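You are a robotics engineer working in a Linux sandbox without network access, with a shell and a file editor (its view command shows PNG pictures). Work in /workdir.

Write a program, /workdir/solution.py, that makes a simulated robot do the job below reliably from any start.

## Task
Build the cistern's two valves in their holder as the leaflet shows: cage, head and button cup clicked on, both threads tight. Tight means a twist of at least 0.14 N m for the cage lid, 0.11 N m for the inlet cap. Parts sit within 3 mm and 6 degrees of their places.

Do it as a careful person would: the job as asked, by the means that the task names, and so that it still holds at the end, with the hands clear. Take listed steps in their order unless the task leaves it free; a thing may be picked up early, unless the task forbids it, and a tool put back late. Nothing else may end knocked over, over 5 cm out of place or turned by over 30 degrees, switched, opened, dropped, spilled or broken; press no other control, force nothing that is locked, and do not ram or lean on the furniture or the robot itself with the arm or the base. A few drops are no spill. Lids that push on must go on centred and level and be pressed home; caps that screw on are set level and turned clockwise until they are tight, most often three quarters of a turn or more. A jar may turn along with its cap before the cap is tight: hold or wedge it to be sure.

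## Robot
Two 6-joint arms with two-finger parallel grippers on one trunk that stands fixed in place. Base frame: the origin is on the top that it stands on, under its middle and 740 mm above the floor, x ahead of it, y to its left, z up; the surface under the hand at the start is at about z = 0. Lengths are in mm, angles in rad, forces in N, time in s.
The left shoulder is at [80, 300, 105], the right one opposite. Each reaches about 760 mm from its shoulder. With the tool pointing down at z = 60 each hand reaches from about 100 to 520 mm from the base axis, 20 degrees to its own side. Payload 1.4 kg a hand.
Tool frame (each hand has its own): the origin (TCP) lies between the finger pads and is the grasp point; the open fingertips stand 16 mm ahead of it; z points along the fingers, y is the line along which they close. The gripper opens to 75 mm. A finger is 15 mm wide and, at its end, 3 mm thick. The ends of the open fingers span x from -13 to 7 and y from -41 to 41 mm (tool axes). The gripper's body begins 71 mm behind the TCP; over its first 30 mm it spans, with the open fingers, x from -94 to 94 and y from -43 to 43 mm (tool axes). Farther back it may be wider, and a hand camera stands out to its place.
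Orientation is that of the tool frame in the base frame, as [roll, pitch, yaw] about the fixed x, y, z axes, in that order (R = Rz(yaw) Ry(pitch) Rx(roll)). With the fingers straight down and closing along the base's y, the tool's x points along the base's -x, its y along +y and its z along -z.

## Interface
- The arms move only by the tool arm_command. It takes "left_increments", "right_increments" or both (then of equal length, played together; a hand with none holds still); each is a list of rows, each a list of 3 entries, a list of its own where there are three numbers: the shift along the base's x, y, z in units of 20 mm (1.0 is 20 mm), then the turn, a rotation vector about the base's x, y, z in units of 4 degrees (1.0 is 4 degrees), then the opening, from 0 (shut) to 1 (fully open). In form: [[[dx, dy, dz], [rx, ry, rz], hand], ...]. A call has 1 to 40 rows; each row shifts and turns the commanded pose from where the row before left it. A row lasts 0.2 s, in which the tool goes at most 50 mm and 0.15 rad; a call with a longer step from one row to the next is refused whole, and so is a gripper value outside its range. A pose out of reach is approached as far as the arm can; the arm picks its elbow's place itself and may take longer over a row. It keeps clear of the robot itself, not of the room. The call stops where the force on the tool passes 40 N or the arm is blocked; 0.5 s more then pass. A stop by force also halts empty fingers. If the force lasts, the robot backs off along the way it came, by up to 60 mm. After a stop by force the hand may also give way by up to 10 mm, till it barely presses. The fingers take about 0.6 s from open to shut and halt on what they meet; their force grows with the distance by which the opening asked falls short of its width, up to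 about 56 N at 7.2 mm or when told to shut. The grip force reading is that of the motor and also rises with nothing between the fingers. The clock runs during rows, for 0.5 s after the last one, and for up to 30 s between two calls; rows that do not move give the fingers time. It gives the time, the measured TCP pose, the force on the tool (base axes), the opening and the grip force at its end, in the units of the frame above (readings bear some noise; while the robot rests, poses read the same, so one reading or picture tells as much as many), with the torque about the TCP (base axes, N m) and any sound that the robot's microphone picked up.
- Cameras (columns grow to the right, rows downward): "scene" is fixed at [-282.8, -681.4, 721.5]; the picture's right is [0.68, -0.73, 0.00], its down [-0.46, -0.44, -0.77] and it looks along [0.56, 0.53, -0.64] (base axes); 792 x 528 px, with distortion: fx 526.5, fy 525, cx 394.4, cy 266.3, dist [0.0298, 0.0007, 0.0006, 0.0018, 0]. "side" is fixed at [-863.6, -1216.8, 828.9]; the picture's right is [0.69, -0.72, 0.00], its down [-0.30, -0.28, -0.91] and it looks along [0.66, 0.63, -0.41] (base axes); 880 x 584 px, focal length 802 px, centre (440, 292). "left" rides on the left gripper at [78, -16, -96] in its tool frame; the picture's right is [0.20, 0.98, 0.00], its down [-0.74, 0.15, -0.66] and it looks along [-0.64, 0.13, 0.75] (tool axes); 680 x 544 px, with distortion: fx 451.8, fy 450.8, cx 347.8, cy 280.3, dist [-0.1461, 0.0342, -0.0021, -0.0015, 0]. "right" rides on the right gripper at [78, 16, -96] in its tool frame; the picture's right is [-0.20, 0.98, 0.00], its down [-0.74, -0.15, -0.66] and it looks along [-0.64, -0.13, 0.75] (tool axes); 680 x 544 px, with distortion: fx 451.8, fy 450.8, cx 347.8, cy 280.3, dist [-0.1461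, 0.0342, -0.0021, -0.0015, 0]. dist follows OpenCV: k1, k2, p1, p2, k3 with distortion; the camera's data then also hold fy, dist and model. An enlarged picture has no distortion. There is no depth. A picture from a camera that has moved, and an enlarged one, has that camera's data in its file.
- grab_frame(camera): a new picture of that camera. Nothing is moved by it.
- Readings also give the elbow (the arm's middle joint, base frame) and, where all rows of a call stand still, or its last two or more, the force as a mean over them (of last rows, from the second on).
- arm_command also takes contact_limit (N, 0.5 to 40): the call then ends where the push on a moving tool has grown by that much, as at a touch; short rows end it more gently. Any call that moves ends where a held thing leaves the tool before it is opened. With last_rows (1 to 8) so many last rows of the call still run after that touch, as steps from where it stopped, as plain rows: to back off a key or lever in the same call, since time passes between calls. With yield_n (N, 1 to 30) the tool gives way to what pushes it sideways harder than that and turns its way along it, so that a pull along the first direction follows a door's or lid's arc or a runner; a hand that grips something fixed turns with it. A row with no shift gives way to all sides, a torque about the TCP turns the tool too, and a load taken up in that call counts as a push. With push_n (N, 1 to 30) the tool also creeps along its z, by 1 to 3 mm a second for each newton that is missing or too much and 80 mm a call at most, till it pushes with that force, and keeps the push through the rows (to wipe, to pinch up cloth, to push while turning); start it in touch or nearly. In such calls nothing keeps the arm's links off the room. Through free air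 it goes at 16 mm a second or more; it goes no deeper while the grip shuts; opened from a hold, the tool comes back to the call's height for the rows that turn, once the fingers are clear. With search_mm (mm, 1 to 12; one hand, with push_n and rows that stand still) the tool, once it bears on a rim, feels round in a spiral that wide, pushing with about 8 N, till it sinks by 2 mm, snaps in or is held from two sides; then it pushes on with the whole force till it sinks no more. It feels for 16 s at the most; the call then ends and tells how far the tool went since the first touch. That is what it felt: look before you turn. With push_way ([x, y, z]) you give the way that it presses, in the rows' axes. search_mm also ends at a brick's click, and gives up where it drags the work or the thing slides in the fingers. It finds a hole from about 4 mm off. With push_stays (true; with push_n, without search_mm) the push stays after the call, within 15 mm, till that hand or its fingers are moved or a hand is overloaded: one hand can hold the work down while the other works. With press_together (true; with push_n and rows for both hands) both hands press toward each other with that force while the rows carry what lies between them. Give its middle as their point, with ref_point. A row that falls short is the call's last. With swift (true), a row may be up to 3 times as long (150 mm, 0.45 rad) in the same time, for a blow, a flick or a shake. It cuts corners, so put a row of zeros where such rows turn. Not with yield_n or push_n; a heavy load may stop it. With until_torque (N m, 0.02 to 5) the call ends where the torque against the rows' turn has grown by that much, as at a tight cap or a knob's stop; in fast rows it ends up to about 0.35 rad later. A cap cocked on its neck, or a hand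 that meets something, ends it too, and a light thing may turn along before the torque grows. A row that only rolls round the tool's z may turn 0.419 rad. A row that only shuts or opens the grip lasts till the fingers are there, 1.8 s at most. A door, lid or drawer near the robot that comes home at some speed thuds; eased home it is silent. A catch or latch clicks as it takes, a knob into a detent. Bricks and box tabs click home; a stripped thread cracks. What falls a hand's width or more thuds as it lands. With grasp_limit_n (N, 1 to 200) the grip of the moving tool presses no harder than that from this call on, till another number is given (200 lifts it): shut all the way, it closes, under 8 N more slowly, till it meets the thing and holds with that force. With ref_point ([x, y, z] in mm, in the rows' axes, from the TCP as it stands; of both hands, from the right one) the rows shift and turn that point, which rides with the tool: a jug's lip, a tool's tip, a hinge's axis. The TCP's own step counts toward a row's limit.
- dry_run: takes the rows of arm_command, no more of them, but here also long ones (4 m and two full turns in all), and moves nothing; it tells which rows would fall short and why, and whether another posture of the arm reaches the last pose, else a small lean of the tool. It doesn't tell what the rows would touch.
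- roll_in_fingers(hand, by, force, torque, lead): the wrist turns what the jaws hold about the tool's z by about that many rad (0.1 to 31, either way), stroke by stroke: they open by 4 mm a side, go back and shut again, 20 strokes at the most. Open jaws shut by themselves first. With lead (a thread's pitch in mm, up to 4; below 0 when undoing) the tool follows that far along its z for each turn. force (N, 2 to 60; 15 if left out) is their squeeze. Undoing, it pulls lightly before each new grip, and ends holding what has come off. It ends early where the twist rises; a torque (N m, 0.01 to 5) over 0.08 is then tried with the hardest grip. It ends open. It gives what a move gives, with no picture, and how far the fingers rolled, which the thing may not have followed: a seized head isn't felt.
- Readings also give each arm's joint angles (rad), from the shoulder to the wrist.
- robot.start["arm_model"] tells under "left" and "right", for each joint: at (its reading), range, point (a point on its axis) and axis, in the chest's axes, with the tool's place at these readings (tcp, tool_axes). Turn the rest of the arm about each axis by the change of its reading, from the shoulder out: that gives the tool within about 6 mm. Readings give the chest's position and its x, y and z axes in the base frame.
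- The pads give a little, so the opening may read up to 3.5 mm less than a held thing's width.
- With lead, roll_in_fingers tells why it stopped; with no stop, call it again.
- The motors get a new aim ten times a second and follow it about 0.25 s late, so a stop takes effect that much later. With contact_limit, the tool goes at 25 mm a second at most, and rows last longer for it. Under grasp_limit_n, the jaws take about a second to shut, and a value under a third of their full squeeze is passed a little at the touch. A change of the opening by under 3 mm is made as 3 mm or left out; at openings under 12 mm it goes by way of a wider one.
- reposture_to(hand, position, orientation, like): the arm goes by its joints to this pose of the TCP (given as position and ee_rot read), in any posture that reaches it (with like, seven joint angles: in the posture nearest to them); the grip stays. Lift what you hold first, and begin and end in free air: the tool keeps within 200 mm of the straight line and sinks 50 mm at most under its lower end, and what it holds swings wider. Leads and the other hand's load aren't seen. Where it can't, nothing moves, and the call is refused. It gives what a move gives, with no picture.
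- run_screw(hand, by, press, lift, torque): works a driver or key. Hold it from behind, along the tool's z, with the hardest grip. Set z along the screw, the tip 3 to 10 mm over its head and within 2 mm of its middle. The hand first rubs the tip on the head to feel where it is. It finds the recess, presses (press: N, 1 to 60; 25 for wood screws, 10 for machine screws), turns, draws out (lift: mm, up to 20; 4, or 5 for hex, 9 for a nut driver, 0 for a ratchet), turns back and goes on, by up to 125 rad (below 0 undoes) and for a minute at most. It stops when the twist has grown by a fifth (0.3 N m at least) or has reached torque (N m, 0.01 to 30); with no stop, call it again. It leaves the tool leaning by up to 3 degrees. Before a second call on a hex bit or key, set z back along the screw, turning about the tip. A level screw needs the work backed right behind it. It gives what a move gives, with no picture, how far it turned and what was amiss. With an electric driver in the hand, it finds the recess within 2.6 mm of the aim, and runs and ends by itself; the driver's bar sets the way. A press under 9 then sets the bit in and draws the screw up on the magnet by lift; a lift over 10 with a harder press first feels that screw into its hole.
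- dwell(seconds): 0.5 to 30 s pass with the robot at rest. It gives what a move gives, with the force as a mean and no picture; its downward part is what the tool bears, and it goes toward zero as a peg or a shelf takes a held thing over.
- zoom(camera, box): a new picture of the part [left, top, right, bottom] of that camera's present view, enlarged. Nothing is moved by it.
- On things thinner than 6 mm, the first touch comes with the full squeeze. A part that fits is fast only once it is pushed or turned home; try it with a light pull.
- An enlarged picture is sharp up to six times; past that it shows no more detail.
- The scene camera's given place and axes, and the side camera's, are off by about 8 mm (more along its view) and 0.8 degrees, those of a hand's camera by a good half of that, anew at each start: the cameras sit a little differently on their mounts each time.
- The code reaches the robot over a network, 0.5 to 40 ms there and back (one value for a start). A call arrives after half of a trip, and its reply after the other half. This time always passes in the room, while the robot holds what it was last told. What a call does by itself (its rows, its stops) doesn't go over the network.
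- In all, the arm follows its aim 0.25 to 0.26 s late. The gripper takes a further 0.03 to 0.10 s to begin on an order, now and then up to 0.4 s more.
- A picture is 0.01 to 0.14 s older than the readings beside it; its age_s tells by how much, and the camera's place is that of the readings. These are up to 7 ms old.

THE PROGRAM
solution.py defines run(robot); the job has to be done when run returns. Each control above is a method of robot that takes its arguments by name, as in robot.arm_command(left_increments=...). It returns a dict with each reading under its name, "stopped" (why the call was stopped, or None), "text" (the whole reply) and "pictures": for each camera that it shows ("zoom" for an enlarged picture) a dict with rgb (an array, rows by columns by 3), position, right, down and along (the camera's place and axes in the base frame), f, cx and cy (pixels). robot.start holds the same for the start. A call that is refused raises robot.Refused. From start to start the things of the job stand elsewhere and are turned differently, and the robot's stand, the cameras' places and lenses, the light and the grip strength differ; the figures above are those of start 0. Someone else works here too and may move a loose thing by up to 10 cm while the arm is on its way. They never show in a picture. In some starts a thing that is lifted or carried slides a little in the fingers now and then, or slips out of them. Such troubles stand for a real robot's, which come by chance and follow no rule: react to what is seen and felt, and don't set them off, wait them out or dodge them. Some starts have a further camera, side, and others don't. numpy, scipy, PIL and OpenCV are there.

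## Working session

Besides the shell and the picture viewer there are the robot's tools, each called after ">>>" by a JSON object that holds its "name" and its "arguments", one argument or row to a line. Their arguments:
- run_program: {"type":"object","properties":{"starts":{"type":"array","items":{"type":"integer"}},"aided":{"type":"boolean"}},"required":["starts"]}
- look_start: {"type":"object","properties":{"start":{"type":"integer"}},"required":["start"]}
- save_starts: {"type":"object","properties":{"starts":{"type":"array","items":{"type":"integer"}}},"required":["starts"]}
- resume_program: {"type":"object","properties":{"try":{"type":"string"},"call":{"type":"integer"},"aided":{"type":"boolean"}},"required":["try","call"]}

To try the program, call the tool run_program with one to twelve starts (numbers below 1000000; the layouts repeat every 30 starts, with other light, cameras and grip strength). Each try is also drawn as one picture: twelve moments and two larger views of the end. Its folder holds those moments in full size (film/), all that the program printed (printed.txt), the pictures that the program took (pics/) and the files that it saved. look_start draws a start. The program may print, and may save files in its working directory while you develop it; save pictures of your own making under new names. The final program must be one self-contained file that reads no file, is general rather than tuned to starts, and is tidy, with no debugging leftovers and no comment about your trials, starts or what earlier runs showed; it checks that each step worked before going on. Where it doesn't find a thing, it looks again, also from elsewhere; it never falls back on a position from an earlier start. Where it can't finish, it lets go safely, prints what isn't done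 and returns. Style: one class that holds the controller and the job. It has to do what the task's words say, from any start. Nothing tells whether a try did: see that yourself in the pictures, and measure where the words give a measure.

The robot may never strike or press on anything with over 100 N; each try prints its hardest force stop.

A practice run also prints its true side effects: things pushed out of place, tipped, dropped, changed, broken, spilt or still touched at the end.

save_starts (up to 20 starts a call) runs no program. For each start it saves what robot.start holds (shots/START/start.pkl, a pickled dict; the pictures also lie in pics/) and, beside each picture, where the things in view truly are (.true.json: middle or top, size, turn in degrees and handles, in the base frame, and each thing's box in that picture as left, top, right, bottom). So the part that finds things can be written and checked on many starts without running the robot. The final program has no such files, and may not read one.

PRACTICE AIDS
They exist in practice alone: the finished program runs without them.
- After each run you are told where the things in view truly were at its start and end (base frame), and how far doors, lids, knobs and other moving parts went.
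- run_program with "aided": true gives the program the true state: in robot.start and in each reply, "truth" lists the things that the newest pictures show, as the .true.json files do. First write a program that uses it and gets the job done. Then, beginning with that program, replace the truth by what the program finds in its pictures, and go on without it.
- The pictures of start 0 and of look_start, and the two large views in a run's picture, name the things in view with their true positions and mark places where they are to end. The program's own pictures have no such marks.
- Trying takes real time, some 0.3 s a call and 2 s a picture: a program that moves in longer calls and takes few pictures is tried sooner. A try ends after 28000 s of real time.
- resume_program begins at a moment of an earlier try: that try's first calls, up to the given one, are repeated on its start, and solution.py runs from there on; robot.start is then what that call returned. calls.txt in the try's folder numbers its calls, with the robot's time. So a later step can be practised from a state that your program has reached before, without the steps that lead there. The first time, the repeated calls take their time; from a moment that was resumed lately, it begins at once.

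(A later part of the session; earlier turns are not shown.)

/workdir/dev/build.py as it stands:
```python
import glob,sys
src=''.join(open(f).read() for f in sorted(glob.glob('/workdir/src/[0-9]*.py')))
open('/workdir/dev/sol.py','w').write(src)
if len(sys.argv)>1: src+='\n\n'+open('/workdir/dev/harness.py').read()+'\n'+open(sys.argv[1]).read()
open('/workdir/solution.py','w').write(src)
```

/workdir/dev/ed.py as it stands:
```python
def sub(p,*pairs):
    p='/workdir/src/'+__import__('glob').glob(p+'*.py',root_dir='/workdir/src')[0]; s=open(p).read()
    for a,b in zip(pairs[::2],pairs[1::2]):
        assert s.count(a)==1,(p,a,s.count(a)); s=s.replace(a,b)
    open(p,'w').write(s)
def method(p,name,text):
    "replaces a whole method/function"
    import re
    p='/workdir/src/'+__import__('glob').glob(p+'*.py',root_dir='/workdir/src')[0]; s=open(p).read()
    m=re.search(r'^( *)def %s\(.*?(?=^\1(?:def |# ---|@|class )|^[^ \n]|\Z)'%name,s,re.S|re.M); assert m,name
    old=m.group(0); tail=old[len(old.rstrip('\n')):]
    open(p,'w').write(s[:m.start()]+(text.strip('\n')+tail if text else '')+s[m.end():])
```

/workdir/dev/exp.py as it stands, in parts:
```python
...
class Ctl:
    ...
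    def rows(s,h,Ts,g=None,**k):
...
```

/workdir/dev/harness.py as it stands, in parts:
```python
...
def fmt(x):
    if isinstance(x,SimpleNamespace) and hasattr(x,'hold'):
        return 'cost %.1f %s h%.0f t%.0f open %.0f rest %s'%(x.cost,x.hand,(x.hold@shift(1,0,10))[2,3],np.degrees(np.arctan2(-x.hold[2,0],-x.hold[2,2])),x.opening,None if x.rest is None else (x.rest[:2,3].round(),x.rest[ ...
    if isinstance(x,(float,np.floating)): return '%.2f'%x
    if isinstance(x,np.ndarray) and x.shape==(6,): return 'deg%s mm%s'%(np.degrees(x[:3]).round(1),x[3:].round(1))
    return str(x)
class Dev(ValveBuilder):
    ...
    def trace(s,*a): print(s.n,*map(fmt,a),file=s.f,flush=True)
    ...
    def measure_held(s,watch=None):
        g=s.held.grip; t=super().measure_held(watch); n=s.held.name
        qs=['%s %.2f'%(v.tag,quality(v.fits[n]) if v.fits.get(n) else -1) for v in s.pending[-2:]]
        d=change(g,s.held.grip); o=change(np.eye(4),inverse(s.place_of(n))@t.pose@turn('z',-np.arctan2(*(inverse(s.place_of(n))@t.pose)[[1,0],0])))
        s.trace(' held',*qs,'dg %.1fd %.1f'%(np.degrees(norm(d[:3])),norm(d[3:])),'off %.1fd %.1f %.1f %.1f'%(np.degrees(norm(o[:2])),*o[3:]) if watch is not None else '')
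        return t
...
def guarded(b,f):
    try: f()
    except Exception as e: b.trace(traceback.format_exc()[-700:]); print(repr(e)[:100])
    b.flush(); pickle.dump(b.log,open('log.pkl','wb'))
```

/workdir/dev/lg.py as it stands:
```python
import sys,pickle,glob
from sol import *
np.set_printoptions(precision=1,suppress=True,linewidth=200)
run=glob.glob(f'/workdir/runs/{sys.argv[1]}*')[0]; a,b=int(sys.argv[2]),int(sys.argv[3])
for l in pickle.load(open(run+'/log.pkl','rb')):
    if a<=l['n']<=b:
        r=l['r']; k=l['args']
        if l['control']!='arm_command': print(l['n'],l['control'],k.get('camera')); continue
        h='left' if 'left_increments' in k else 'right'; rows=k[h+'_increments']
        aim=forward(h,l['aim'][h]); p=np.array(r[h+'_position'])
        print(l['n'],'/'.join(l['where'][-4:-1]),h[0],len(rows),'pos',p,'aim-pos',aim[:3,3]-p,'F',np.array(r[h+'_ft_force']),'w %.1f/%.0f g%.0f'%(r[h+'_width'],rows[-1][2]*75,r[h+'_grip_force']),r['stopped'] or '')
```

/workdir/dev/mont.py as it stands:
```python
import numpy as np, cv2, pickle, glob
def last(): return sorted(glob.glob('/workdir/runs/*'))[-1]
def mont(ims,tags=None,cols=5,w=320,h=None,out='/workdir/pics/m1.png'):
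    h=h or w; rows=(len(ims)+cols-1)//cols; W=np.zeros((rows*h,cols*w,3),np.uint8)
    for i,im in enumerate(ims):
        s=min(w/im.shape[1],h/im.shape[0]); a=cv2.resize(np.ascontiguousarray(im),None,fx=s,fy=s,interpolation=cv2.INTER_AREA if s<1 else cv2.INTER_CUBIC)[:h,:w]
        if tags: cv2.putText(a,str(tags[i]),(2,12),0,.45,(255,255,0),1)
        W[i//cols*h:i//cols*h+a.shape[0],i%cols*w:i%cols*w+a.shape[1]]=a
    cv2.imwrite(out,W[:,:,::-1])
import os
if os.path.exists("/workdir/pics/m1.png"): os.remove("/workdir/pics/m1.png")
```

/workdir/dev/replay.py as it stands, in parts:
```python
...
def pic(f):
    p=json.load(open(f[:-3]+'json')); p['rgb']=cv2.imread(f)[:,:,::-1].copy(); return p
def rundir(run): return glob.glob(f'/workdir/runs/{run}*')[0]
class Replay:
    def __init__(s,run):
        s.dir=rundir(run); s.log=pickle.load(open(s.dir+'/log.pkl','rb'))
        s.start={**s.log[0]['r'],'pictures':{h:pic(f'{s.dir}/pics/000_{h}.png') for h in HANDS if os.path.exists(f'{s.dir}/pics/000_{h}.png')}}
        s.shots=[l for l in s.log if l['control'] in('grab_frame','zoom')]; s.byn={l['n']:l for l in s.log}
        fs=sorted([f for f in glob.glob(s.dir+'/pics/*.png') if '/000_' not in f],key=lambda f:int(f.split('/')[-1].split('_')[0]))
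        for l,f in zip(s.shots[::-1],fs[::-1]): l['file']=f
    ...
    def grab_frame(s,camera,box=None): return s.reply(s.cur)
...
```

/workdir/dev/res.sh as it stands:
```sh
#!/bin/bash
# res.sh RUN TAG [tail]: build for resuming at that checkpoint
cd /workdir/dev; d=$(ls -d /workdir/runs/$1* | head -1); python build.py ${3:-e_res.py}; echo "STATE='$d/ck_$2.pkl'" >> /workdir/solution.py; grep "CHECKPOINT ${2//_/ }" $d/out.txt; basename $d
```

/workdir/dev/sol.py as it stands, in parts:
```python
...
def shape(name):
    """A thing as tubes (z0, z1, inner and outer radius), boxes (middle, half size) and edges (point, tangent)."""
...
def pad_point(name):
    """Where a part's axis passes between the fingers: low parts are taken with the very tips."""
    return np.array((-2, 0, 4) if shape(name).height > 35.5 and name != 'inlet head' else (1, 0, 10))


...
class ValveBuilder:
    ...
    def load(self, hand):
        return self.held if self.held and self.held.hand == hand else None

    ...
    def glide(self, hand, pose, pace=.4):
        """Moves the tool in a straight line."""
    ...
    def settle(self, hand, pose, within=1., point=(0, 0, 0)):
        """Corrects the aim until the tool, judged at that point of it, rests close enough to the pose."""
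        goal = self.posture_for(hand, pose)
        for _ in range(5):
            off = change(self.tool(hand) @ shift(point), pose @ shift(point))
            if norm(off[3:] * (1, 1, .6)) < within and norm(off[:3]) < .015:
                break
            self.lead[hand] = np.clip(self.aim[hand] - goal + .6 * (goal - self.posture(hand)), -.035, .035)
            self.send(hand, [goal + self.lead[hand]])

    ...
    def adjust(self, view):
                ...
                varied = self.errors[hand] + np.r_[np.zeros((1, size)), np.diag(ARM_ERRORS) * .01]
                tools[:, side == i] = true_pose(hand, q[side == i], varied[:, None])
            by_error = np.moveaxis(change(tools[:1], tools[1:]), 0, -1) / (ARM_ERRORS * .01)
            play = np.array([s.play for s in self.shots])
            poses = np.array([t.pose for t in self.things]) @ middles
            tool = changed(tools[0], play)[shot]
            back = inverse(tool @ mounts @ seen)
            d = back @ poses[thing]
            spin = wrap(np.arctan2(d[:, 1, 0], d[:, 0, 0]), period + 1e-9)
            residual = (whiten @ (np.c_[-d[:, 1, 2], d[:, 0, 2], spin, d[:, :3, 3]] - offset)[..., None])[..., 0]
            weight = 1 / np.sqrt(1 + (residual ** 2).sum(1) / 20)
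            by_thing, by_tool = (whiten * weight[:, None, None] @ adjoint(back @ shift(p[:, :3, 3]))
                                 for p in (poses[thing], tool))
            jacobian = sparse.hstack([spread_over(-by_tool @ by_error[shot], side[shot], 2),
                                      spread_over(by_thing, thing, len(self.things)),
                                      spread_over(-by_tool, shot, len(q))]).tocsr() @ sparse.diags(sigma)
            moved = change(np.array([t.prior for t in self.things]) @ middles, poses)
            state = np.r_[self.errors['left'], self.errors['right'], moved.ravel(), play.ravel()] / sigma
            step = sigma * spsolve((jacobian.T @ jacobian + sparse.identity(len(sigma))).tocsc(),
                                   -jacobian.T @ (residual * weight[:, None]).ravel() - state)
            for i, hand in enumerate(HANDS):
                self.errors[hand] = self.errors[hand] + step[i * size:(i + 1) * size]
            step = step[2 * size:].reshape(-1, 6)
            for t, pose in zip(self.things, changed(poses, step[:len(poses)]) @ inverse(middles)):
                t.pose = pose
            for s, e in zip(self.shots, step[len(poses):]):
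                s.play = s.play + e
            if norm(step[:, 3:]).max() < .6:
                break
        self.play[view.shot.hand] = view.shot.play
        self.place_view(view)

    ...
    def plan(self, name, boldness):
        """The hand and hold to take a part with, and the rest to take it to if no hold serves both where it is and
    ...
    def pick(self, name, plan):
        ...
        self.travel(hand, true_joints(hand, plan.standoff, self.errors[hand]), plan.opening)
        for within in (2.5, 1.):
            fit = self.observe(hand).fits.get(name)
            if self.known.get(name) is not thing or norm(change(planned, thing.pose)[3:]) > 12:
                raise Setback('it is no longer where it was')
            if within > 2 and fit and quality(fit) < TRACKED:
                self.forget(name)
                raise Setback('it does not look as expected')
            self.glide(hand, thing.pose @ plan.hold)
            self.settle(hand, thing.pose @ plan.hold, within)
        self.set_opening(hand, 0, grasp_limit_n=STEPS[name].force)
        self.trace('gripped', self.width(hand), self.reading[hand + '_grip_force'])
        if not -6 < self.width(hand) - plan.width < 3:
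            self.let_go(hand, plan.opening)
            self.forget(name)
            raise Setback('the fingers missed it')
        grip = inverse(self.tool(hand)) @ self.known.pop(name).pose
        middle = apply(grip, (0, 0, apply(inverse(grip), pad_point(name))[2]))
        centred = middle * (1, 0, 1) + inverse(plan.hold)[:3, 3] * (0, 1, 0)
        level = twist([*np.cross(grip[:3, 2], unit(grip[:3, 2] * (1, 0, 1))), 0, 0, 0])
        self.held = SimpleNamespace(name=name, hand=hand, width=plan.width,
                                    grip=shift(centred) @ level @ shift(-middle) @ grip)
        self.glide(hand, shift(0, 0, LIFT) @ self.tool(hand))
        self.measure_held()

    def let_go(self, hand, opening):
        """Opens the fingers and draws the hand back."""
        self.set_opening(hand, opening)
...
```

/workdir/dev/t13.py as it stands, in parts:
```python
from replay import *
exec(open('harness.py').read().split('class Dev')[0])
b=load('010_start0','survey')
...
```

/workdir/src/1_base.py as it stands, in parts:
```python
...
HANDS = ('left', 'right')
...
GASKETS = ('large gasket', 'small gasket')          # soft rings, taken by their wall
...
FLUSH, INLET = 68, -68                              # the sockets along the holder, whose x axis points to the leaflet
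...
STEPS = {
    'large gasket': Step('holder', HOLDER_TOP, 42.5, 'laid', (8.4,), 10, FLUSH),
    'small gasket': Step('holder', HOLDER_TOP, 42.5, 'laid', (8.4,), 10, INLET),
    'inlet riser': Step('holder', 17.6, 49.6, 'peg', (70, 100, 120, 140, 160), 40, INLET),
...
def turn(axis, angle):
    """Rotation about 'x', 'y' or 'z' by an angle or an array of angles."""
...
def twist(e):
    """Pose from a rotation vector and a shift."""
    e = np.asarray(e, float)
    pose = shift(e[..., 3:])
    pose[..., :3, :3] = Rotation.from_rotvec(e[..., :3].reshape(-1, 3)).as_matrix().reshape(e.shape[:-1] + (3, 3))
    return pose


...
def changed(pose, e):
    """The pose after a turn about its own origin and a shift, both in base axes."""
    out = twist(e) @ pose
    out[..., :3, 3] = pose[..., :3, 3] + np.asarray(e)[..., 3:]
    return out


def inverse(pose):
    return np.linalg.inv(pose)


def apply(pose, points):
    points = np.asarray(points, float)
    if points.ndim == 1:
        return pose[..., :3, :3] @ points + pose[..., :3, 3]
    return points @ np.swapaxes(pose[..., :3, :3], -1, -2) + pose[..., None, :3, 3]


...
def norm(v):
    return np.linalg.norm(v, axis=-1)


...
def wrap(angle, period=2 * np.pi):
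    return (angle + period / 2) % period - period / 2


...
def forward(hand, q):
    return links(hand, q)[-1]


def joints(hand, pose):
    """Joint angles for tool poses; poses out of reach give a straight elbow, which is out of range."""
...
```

```bash
cd /workdir; cut -c1-330 runs/013_start0/out.txt | head -90
```

```text
20 plan large gasket cost 0.9 right h8 t15 open 31 rest None
30 gripped 7.00 26.00
32  held r 0.62 dg 3.1d 2.3 
35  held r 0.68 lz 0.62 dg 0.8d 0.5 off 0.8d -0.6 2.3 27.8
39  held r 0.64 lz 0.61 dg 0.2d 0.0 off 0.1d -0.0 -0.1 4.4
40 entry 1.85 2.50
40 down 1.85 2.50
44 check deg[ 0.2  0.4 60.5] mm[-1.  -0.6  2.1]
44 CHECKPOINT large gasket t61 c3
44 plan small gasket cost 1.5 right h8 t25 open 32 rest None
55 gripped 0.00 42.60
57 forget small gasket
57 SETBACK small gasket the fingers missed it
61 plan small gasket cost 1.4 right h8 t25 open 32 rest None
73 gripped 9.80 24.90
75  held r 0.67 dg 3.2d 4.8 
78  held r 0.70 lz 0.63 dg 2.7d 2.1 off 0.6d -2.0 0.3 28.1
84  held r 0.69 lz 0.62 dg 0.7d 0.2 off 0.1d 0.1 -0.3 5.3
85 entry 3.16 0.00
92  held r 0.70 lz 0.62 dg 1.9d 0.3 off 0.1d 0.2 -0.8 4.9
93 entry 2.89 0.00
101  held r 0.70 lz 0.63 dg 2.6d 0.3 off 0.2d 1.4 -0.1 6.8
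104  held r 0.67 lz 0.62 dg 1.5d 0.0 off 0.4d 0.5 -0.7 5.9
108  held r 0.70 lz 0.63 dg 1.1d 0.0 off 0.3d -0.0 0.2 5.7
109 entry 2.88 0.00
116  held r 0.69 lz 0.64 dg 1.5d 0.2 off 0.2d 0.9 -0.3 5.1
124  held r 0.67 lz 0.64 dg 0.8d 0.1 off 0.1d 0.5 -1.2 6.3
127  held r 0.66 lz 0.62 dg 0.8d 0.1 off 0.3d 1.0 -0.6 5.8
130  held r 0.70 lz 0.63 dg 1.8d 0.1 off 0.2d 0.1 -0.7 5.5
131 entry 2.79 0.00
137  held r 0.66 lz 0.63 dg 1.1d 0.1 off 0.1d 0.8 -0.9 6.1
140  held r 0.67 lz 0.63 dg 1.1d 0.0 off 0.2d 0.7 -0.7 5.9
144  held r 0.68 lz 0.63 dg 0.8d 0.0 off 0.2d 1.0 0.4 6.1
147  held r 0.67 lz 0.61 dg 0.4d 0.0 off 0.0d 0.2 0.3 5.9
148 entry 2.75 0.00
148 SETBACK small gasket it does not go on
148 Traceback (most recent call last):
  File "solution.py", line 1739, in guarded
    try: f()
         ~^^
  File "solution.py", line 1747, in job
    if name not in b.built: b.build_in(name); b.checkpoint(name)
                            ~~~~~~~~~~^^^^^^
  File "solution.py", line 1683, in build_in
    return self.insert()
           ~~~~~~~~~~~^^
  File "solution.py", line 1638, in insert
    raise Setback('it does not go on')
<run_path>.Setback: it does not go on
```

```bash
cd /workdir/dev; python lg.py 013 50 56 | cut -c1-150; cat > cr.py <<'E'
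# cr.py RUN cols size n:x,y,half[,gain] ... crops of overlay (n) or raw (Rn) pictures
import sys
from replay import *
R=Replay(sys.argv[1]); ims=[]; S=int(sys.argv[3])
for a in sys.argv[4:]:
    n,_,c=a.partition(':'); x,y,h,*g=map(float,c.split(',')) if c else (340,250,250)
    im=pic(R.byn[int(n[1:])]['file'])['rgb'] if n[0]=='R' else cv2.imread(glob.glob(R.dir+'/v/%04d*'%int(n))[0])[:,:,::-1]
    k=S/2/h; im=cv2.warpAffine(np.ascontiguousarray(im),np.float32([[k,0,S/2-k*x],[0,k,S/2-k*y]]),(S,S),flags=cv2.INTER_CUBIC)
    ims.append(np.uint8(255*(im/255)**(1/g[0])) if g else im)
mont(ims,[a.split(':')[0] for a in sys.argv[4:]],int(sys.argv[2]),S)
E
ls ../runs/013_start0/v | head -20 | tr '\n' ' '; python cr.py 013 3 450 R44:340,300,170,1.6 R147:340,300,150,1.6 R146:340,200,130,1.8 147:340,300,150,1.6 146:340,200,130,1.8 50:340,200,130,1.8
```

```text
50 build_in/pick/settle r 1 pos [453.1 -21.6  32.8] aim-pos [ -2.8 -25.7 -11.3] F [0.4 5.2 0.6] w 32.0/32 g1 
51 build_in/pick/settle r 1 pos [453.4 -22.5  32.5] aim-pos [ -2.5 -32.  -14.1] F [-2.4  6.  -0.4] w 32.2/32 g1 
52 build_in/pick/settle r 1 pos [453.5 -22.5  32.7] aim-pos [ -2.2 -35.  -16.4] F [-0.6  7.1  1.8] w 32.2/32 g1 
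53 build_in/pick/settle r 1 pos [453.4 -22.9  32.3] aim-pos [ -1.9 -37.4 -18.1] F [-3.6  5.8  1.1] w 32.5/32 g2 
54 build_in/pick/settle r 1 pos [453.6 -22.7  32.7] aim-pos [ -2.2 -39.4 -20.1] F [0.  7.4 3.6] w 32.2/32 g2 
55 build_in/pick/set_opening r 2 pos [449.3 -19.6  35.3] aim-pos [  2.1 -42.5 -22.7] F [-1.1  8.2  3.7] w 0.0/0 g43 
56 pick/let_go/set_opening r 2 pos [464.6 -24.6  36.3] aim-pos [-13.2 -37.5 -23.7] F [-0.3  6.2  1.8] w 32.0/32 g1 
0023l.jpg 0025r.jpg 0027r.jpg 0032r.jpg 0034r.jpg 0035lz.jpg 0038r.jpg 0039lz.jpg 0043r.jpg 0044lz.jpg 0046r.jpg 0048r.jpg 0059r.jpg 0061l.jpg 0064l.jpg 0066r.jpg 0070r.jpg 0075r.jpg 0077r.jpg 0078lz.jpg Traceback (most recent call last):
  File "/workdir/dev/cr.py", line 7, in <module>
    im=pic(R.byn[int(n[1:])]['file'])['rgb'] if n[0]=='R' else cv2.imread(glob.glob(R.dir+'/v/%04d*'%int(n))[0])[:,:,::-1]
                                                                          ~~~~~~~~~~~~~~~~~~~~~~~~~~~~~~~~~~^^^
IndexError: list index out of range
```

View /workdir/pics/m1.png

```text
The path /workdir/pics/m1.png does not exist. Please provide a valid path.
```

```bash
cd /workdir/dev; python lg.py 013 45 49 | cut -c1-150; python cr.py 013 3 450 R44:340,300,170,1.6 R147:340,300,150,1.6 R146:340,200,130,1.8 147:340,300,150,1.6 146:340,200,130,1.8 48
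```

```text
45 build_in/pick/travel r 5 pos [446.6 -31.8  81.7] aim-pos [ 0.6  1.2 -1.7] F [-0.7 -0.6  0. ] w 32.0/32 g0 
46 grab_frame right
47 build_in/pick/glide r 6 pos [453.6 -27.9  28.8] aim-pos [ 1.  -0.4 -2.4] F [0.5 1.2 0. ] w 32.0/32 g0 
48 grab_frame right
49 build_in/pick/glide r 13 pos [453.  -20.6  33.5] aim-pos [ -1.2 -17.1  -7.6] F [3.1 4.8 0.7] w 32.0/32 g0 
```

View /workdir/pics/m1.png

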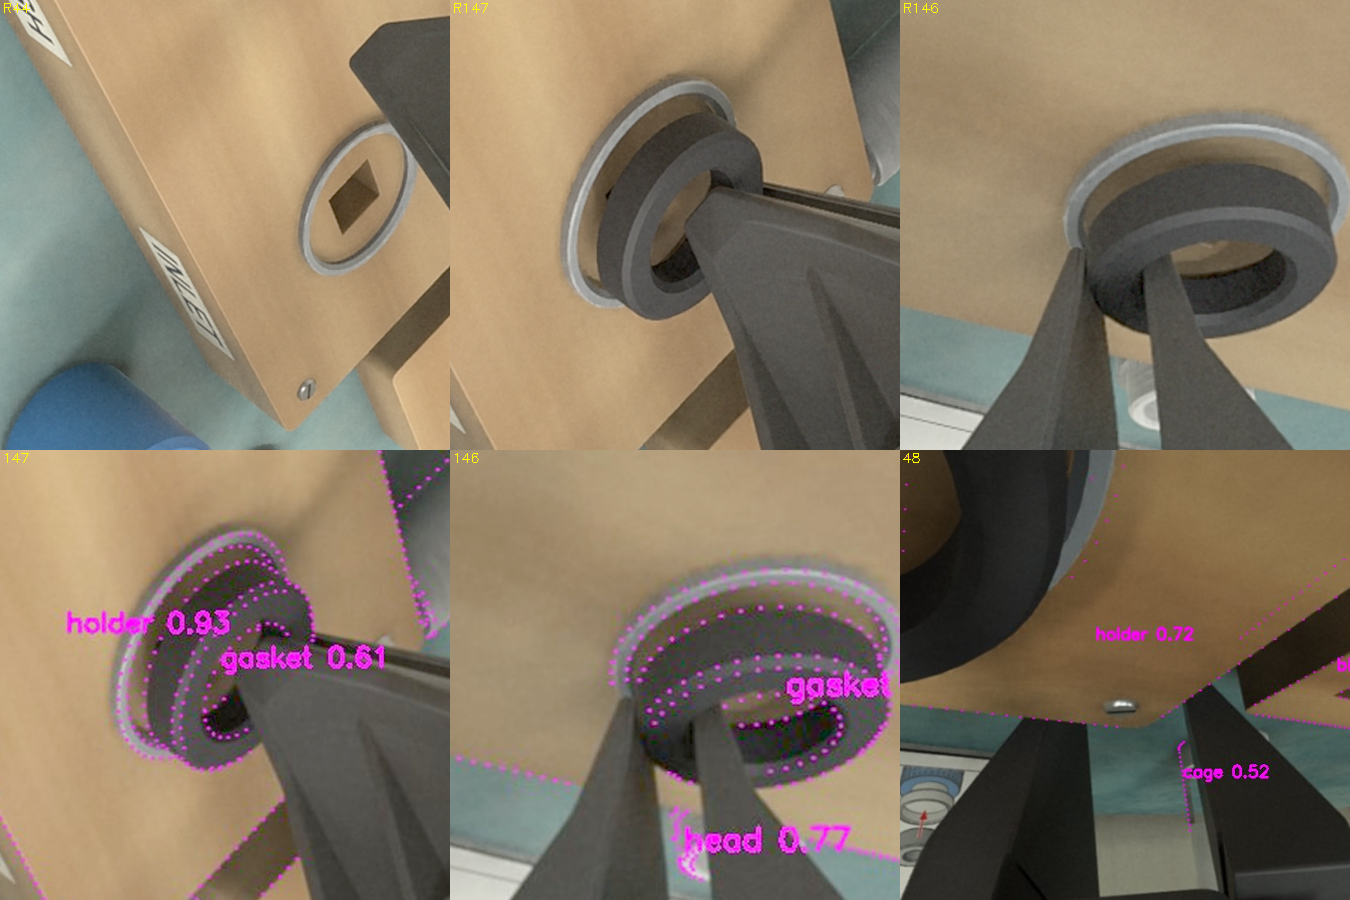

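```bash
cd /workdir/dev; python - <<'E'
from ed import *
sub('1',"def inverse(pose):",'''def unspun(pose, like):
    """The pose turned about its own z axis to be as like the other as it can."""
    d = inverse(like) @ pose
    return pose @ turn('z', np.arctan2(d[..., 0, 1] - d[..., 1, 0], d[..., 0, 0] + d[..., 1, 1]))


def inverse(pose):''',"'laid', (8.4,), 10, FLUSH","'laid', (7.8,), 10, FLUSH","'laid', (8.4,), 10, INLET","'laid', (7.5,), 10, INLET")
sub('3',"""    return np.array((-2, 0, 4) if shape(name).height > 35.5 and name != 'inlet head' else (1, 0, 10))""",
"""    tall = shape(name).height > 35.5 and name != 'inlet head'
    return np.array((2.5, 0, 12.3) if name in GASKETS else (-2, 0, 4) if tall else (1, 0, 10))""")
sub('5',"spin = wrap(np.arctan2(d[:, 1, 0], d[:, 0, 0]), period + 1e-9)","spin = np.where(period, wrap(np.arctan2(d[:, 1, 0], d[:, 0, 0]), period + 1e-9), offset[:, 2])",
"                t.pose = pose\n","                t.pose = pose if shape(t.name).period else unspun(pose, t.prior)\n")
sub('7',"""            self.glide(hand, thing.pose @ plan.hold)
            self.settle(hand, thing.pose @ plan.hold, within)
""","""            self.glide(hand, unspun(thing.pose, planned) @ plan.hold)
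            self.settle(hand, unspun(thing.pose, planned) @ plan.hold, within)
""","""        self.measure_held()

    def let_go""","""        self.measure_held()
        self.trace('tip', apply(inverse(self.held.grip), (4.9, 0, 14.3)), apply(plan.hold, (4.9, 0, 14.3)))

    def let_go""")
sub('4',"norm(off[3:] * (1, 1, .6)) < within","norm(off[3:] * (1, 1, .7)) < within")
s=open('harness.py').read()
s=s.replace("b.trace(traceback.format_exc()[-700:])","b.trace(repr(e) if isinstance(e,Setback) else traceback.format_exc()[-700:])")
s=s.replace("    return str(x)","    if isinstance(x,np.ndarray): return str(x.round(1))\n    return str(x)")
open('harness.py','w').write(s)
E
./res.sh 011 survey
```

```text
20 t34 c6 CHECKPOINT survey
011_start0
```

>>> {"name": "resume_program", "arguments": {
  "try": "011_start0",
  "call": 20
}}

```text
start 0: the program ran to its end; ended at 111 s after 90 calls; force stops 0; side effects: cv gasket is still touched; picture: runs/014_start0/film.png
truly, at the start (base frame, mm): large gasket middle [198.0, -135.0, 6.0], turned -62.0 degrees; valve seat middle [247.0, 14.0, 77.0], turned 14.0 degrees; flush seal middle [334.0, 36.0, 8.0], turned -93.0 degrees; lift tube middle [415.0, 126.0, 43.0], turned 67.0 degrees; flush float middle [440.0, 231.0, 18.0], turned -125.0 degrees; full flush ring middle [247.0, 126.0, 11.0], turned -36.0 degrees; half flush stud middle [319.0, 87.0, 16.0], turned 14.0 degrees; inlet riser middle [446.0, -315.0, 16.0], turned 94.0 degrees; inlet float middle [281.0, -268.0, 24.0], turned -86.0 degrees; inlet diaphragm middle [326.0, -367.0, 14.0], turned 156.0 degrees; valve cage middle [550.0, 87.0, 60.0], turned -113.0 degrees; cage lid middle [147.0, 3.0, 14.0], turned -155.0 degrees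; button cup middle [182.0, 286.0, 14.0], turned 56.0 degrees; inlet head middle [468.0, -180.0, 19.0], turned 122.0 degrees; inlet cap middle [181.0, -568.0, 15.0], turned 107.0 degrees; riser holder middle [420.0, -385.0, 13.0], turned -90.0 degrees
truly, at the end (base frame, mm): large gasket middle [389.0, -106.0, 47.0], turned -65.0 degrees; valve seat middle [247.0, 14.0, 77.0], turned 14.0 degrees; flush seal middle [334.0, 36.0, 8.0], turned -93.0 degrees; lift tube middle [415.0, 126.0, 43.0], turned 67.0 degrees; flush float middle [440.0, 231.0, 18.0], turned -125.0 degrees; full flush ring middle [247.0, 126.0, 11.0], turned -36.0 degrees; half flush stud middle [319.0, 87.0, 16.0], turned 14.0 degrees; inlet riser middle [446.0, -315.0, 16.0], turned 94.0 degrees; height ring middle [278.0, -131.0, 7.0], turned 122.0 degrees; inlet float middle [281.0, -268.0, 24.0], turned -86.0 degrees; inlet diaphragm middle [326.0, -367.0, 14.0], turned 156.0 degrees; valve cage middle [550.0, 87.0, 60.0], turned -113.0 degrees; cage lid middle [147.0, 3.0, 14.0], turned -155.0 degrees; button cup middle [182.0, 286.0, 14.0], turned 56.0 degrees; inlet head middle [468.0, -180.0, 19.0], turned 122.0 degrees; inlet cap middle [181.0, -568.0, 15.0], turned 107.0 degrees
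Setback('it does not go on')
```

```bash
cd /workdir; cut -c1-330 runs/014_start0/out.txt | head -90
```

```text
20 plan large gasket cost 0.3 left h11 t35 open 31 rest None
29 gripped 6.80 9.00
31  held l 0.66 dg 0.4d 1.4 
31 tip [-22.7  -9.    5.1] [17.8 16.6  4.8]
34  held l 0.55 rz 0.91 dg 0.2d 0.4 off 0.3d 3.2 3.4 29.9
41  held l 0.46 rz 0.62 dg 0.1d 1.7 off 0.4d -1.6 -1.7 3.4
46  held l 0.37 rz 0.72 dg 0.4d 2.1 off 0.6d -1.1 1.3 8.1
54  held l 0.50 rz 0.23 dg 0.4d 0.5 off 0.2d -0.6 0.1 6.3
55 entry 2.21 0.00
63  held l 0.52 rz 0.21 dg 0.2d 0.2 off 0.3d -0.3 -0.3 6.8
64 entry 2.19 0.00
68  held l 0.45 rz 0.85 dg 0.1d 0.6 off 0.2d -0.0 1.3 5.8
71  held l 0.47 rz 0.82 dg 0.4d 0.5 off 0.2d -0.1 0.7 5.4
72 entry 2.90 0.00
76  held l 0.46 rz 0.27 dg 0.0d 0.0 off 0.2d -0.9 0.3 5.2
84  held l 0.51 rz 0.48 dg 0.6d 0.5 off 0.6d -1.8 -0.5 3.3
91  held l 0.52 rz 0.42 dg 0.0d 0.0 off 0.1d 0.1 0.4 6.6
92 entry 2.40 0.00
100  held l 0.44 rz -1.00 dg 0.0d 0.0 off 0.3d -0.7 1.3 5.3
105  held l 0.50 rz -1.00 dg 0.0d 0.0 off 0.3d -0.9 1.0 6.1
109  held l 0.50 rz 0.40 dg 0.0d 0.0 off 0.2d -0.4 0.3 6.1
110 entry 2.26 0.00
110 SETBACK large gasket it does not go on
110 Setback('it does not go on')
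```

```bash
cd /workdir/dev; python cr.py 014 4 400 34 41 46 54 71 100 53:340,200,170,1.6 R53:340,200,170,1.6
```

```text
(no output)
```

View /workdir/pics/m1.png

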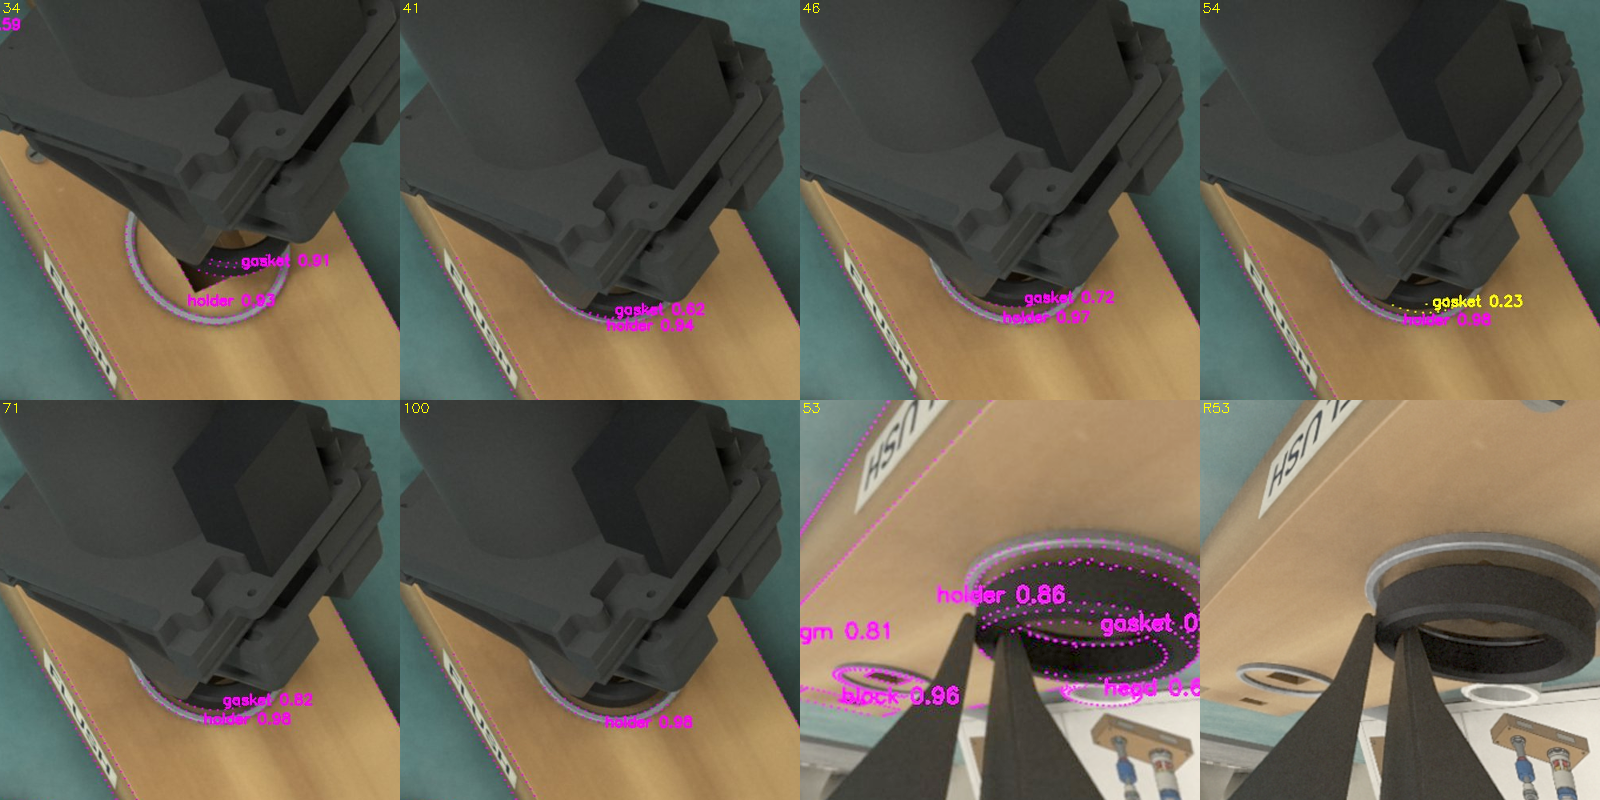

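```bash
cd /workdir; python - <<'E'
import json,glob
seen={}
for f in sorted(glob.glob('shots/*/pics/*.true.json')):
    d=json.load(open(f)); d=d if isinstance(d,list) else d.get('things',d)
    for t in (d if isinstance(d,list) else [dict(name=k,**v) for k,v in d.items()]):
        if t['name'] not in seen or f.startswith('shots/0/'): seen[t['name']]=(f.split('/')[1],t)
for k in seen:
    if 'gasket' in k or 'holder' in k or k not in ('valve seat','flush seal','lift tube','flush float','full flush ring','half flush stud','inlet riser','inlet float','inlet diaphragm','valve cage','cage lid','button cup','inlet head','inlet cap','height ring'): print(seen[k])
E
```

```text
('0', {'name': 'large gasket', 'centre': [198.0, -135.0, 6.0], 'size': [56.0, 56.0, 11.0], 'yaw': -62.0, 'tilt': 0, 'foot_top_z': [0.0, 11.0], 'box': [406, 341, 414, 355]})
('0', {'name': 'riser holder', 'centre': [420.0, -385.0, 13.0], 'size': [70.0, 70.0, 26.0], 'yaw': -90.0, 'tilt': 0, 'foot_top_z': [0.0, 26.0], 'box': [554, 333, 600, 365]})
('1', {'name': 'small gasket', 'centre': [216.0, -353.0, 5.0], 'size': [40.0, 40.0, 10.0], 'yaw': 52.0, 'tilt': 0, 'foot_top_z': [0.0, 10.0]})
```

```bash
cd /workdir; cat > solution.py <<'E'
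def run(robot):
    f=open('out.txt','w'); h='left'; z=[[[0]*3,[0]*3,0]]
    def p(r): print(r['t'],r[h+'_position'],r[h+'_ee_rot'],r[h+'_ft_force'],[l for l in r['text'].split('\n') if not l.startswith(('t:','left','right','chest'))],file=f,flush=True)
    p(robot.start) if 'text' in robot.start else None
    p(robot.arm_command(left_increments=z*3,push_n=4,push_way=[0,0,-1],search_mm=3))
    robot.grab_frame(camera='left')
    p(robot.arm_command(left_increments=z*3))
    p(robot.arm_command(left_increments=[[[0,0,.25],[0]*3,0]]))
    p(robot.arm_command(left_increments=[[[0,0,-.25],[0]*3,0]]))
    p(robot.arm_command(left_increments=[[[0,0,0],[0]*3,.25]]*3))
    robot.grab_frame(camera='left')
E
```

```text
(no output)
```

>>> {"name": "resume_program", "arguments": {
  "try": "014_start0",
  "call": 110
}}

```text
start 0: the program ran to its end; ended at 132 s after 7 calls; force stops 0; side effects: none; picture: runs/015_start0/film.png
truly, at the start (base frame, mm): large gasket middle [198.0, -135.0, 6.0], turned -62.0 degrees; valve seat middle [247.0, 14.0, 77.0], turned 14.0 degrees; flush seal middle [334.0, 36.0, 8.0], turned -93.0 degrees; lift tube middle [415.0, 126.0, 43.0], turned 67.0 degrees; flush float middle [440.0, 231.0, 18.0], turned -125.0 degrees; full flush ring middle [247.0, 126.0, 11.0], turned -36.0 degrees; half flush stud middle [319.0, 87.0, 16.0], turned 14.0 degrees; inlet riser middle [446.0, -315.0, 16.0], turned 94.0 degrees; inlet float middle [281.0, -268.0, 24.0], turned -86.0 degrees; inlet diaphragm middle [326.0, -367.0, 14.0], turned 156.0 degrees; valve cage middle [550.0, 87.0, 60.0], turned -113.0 degrees; cage lid middle [147.0, 3.0, 14.0], turned -155.0 degrees; button cup middle [182.0, 286.0, 14.0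], turned 56.0 degrees; inlet head middle [468.0, -180.0, 19.0], turned 122.0 degrees; inlet cap middle [181.0, -568.0, 15.0], turned 107.0 degrees; riser holder middle [420.0, -385.0, 13.0], turned -90.0 degrees
truly, at the end (base frame, mm): large gasket middle [390.0, -106.0, 46.0], turned -64.0 degrees; valve seat middle [247.0, 14.0, 77.0], turned 14.0 degrees; flush seal middle [334.0, 36.0, 8.0], turned -93.0 degrees; lift tube middle [415.0, 126.0, 43.0], turned 67.0 degrees; flush float middle [440.0, 231.0, 18.0], turned -125.0 degrees; full flush ring middle [247.0, 126.0, 11.0], turned -36.0 degrees; half flush stud middle [319.0, 87.0, 16.0], turned 14.0 degrees; inlet riser middle [446.0, -315.0, 16.0], turned 94.0 degrees; height ring middle [278.0, -131.0, 7.0], turned 122.0 degrees; inlet float middle [281.0, -268.0, 24.0], turned -86.0 degrees; inlet diaphragm middle [326.0, -367.0, 14.0], turned 156.0 degrees; valve cage middle [550.0, 87.0, 60.0], turned -113.0 degrees; cage lid middle [147.0, 3.0, 14.0], turned -155.0 degrees; button cup middle [182.0, 286.0, 14.0], turned 56.0 degrees; inlet head middle [468.0, -180.0, 19.0], turned 122.0 degrees; inlet cap middle [181.0, -568.0, 15.0], turned 107.0 degrees
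```

```bash
cd /workdir; cut -c1-530 runs/015_start0/out.txt; cd dev; python - <<'E'
from mont import *
fs=sorted(glob.glob('/workdir/runs/015_start0/pics/*left.png'))
mont([np.uint8(255*(cv2.resize(cv2.imread(f)[80:330,220:600,::-1],(760,500),interpolation=cv2.INTER_CUBIC)/255)**.6) for f in fs[-2:]],None,2,760,500)
E
```

```text
110.8 [368.0, -111.0, 63.2] [3.128, 0.607, 2.002] [-0.3, 0.9, 1.8] []
127.9 [372.0, -106.4, 58.5] [-3.1, 0.731, 1.96] [-5.2, -0.5, 5.9] ['the left tool went since the first touch: [0.7, 2.8, -2.1]']
129.1 [372.1, -106.4, 58.5] [-3.1, 0.731, 1.96] [-4.0, -0.3, 5.3] []
129.8 [372.1, -106.3, 58.9] [-3.102, 0.73, 1.966] [-3.2, -1.9, 2.9] []
130.6 [371.9, -106.4, 58.4] [-3.102, 0.728, 1.966] [-3.9, 0.1, 8.2] []
131.7 [375.7, -103.8, 57.0] [-3.1, 0.728, 1.985] [-2.5, -1.0, 6.6] []
```

View /workdir/pics/m1.png

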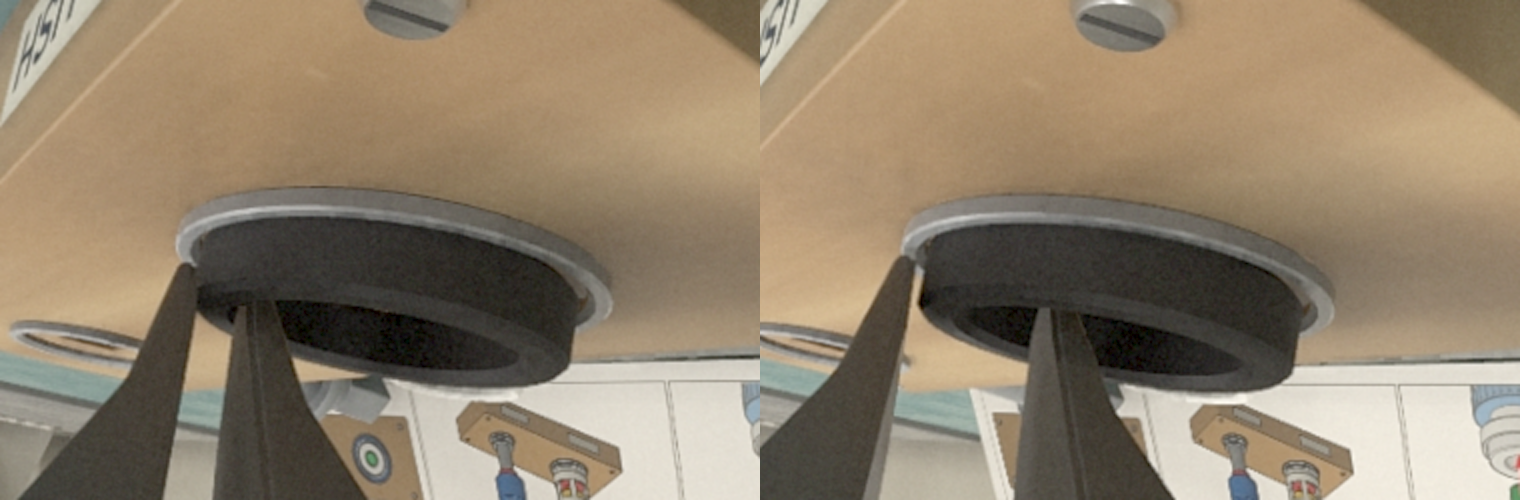

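```bash
cd /workdir/dev; cat > fr.py <<'E'
from replay import *
def Q(r,h): return joints(h,twist([*Rotation.from_euler('xyz',r[h+'_ee_rot']).as_rotvec(),*r[h+'_position']]))
for run in sys.argv[1:]:
  log=pickle.load(open(rundir(run)+'/log.pkl','rb'))
  for h in HANDS:
    D=[];prev=None
    for l in log:
        if l['control']=='arm_command' and h+'_increments' in l['args'] and not l['r']['stopped']:
            q=Q(l['r'],h); rows=l['args'][h+'_increments']
            if prev is not None and l['where'][-2] in('glide','travel') and norm(np.array(l['r'][h+'_ft_force']))<3.5:
                last=rows[-1] if norm(np.array(rows[-1][0]))+norm(np.array(rows[-1][1]))>1e-6 else rows[-2] if len(rows)>1 else rows[-1]
                before=joints(h,changed(forward(h,l['aim'][h]),-np.r_[np.radians(last[1])*4,np.array(last[0])*20]))
                D.append(np.degrees([l['aim'][h]-q,l['aim'][h]-before,q-prev]))
            prev=q
    D=np.array(D)
    if len(D)<10: continue
    out=[]
    for j in range(6):
        ok=(abs(D[:,2,j])>.8)&(D[:,1,j]*D[:,2,j]>0); A=np.c_[np.sign(D[ok,1,j]),np.ones(ok.sum())]; x=np.linalg.lstsq(A,D[ok,0,j],rcond=None)[0]; out.append([*x,np.std(D[ok,0,j]-A@x)])
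    print(run,h,len(D),'d,bias,sd',*np.array(out).T)
E
python fr.py 010 011 012 013
```

```text
010 right 29 d,bias,sd [0.12 0.08 0.64 0.45 1.09 1.74] [-0.14 -0.12 -0.37 -0.6   0.94 -1.84] [0.25 0.23 2.4  1.9  4.39 6.95]
011 left 25 d,bias,sd [ 0.01  0.33  0.19 -0.1   0.19  0.14] [-0.02  0.1  -0.21  0.25  0.02 -0.03] [0.24 0.19 0.38 0.38 0.25 0.24]
011 right 18 d,bias,sd [0.12 0.07 0.11 0.19 0.21 0.36] [-0.21  0.08 -0.04  0.09 -0.09 -0.31] [0.4  0.27 0.43 0.33 0.25 0.54]
012 left 20 d,bias,sd [ 0.13  0.09 -0.09  0.02  0.18  0.2 ] [ 0.08  0.08 -0.27  0.17  0.08  0.04] [0.19 0.16 0.2  0.28 0.21 0.19]
012 right 117 d,bias,sd [0.1  0.15 0.19 0.2  0.14 0.19] [ 0.05  0.18 -0.39  0.24  0.09  0.24] [0.26 0.28 0.42 0.52 0.3  0.48]
013 right 27 d,bias,sd [ 0.17  0.17  0.3  -0.01  0.24  0.22] [-0.08  0.16 -0.31  0.07  0.02 -0.13] [0.11 0.25 0.42 0.48 0.16 0.26]
```

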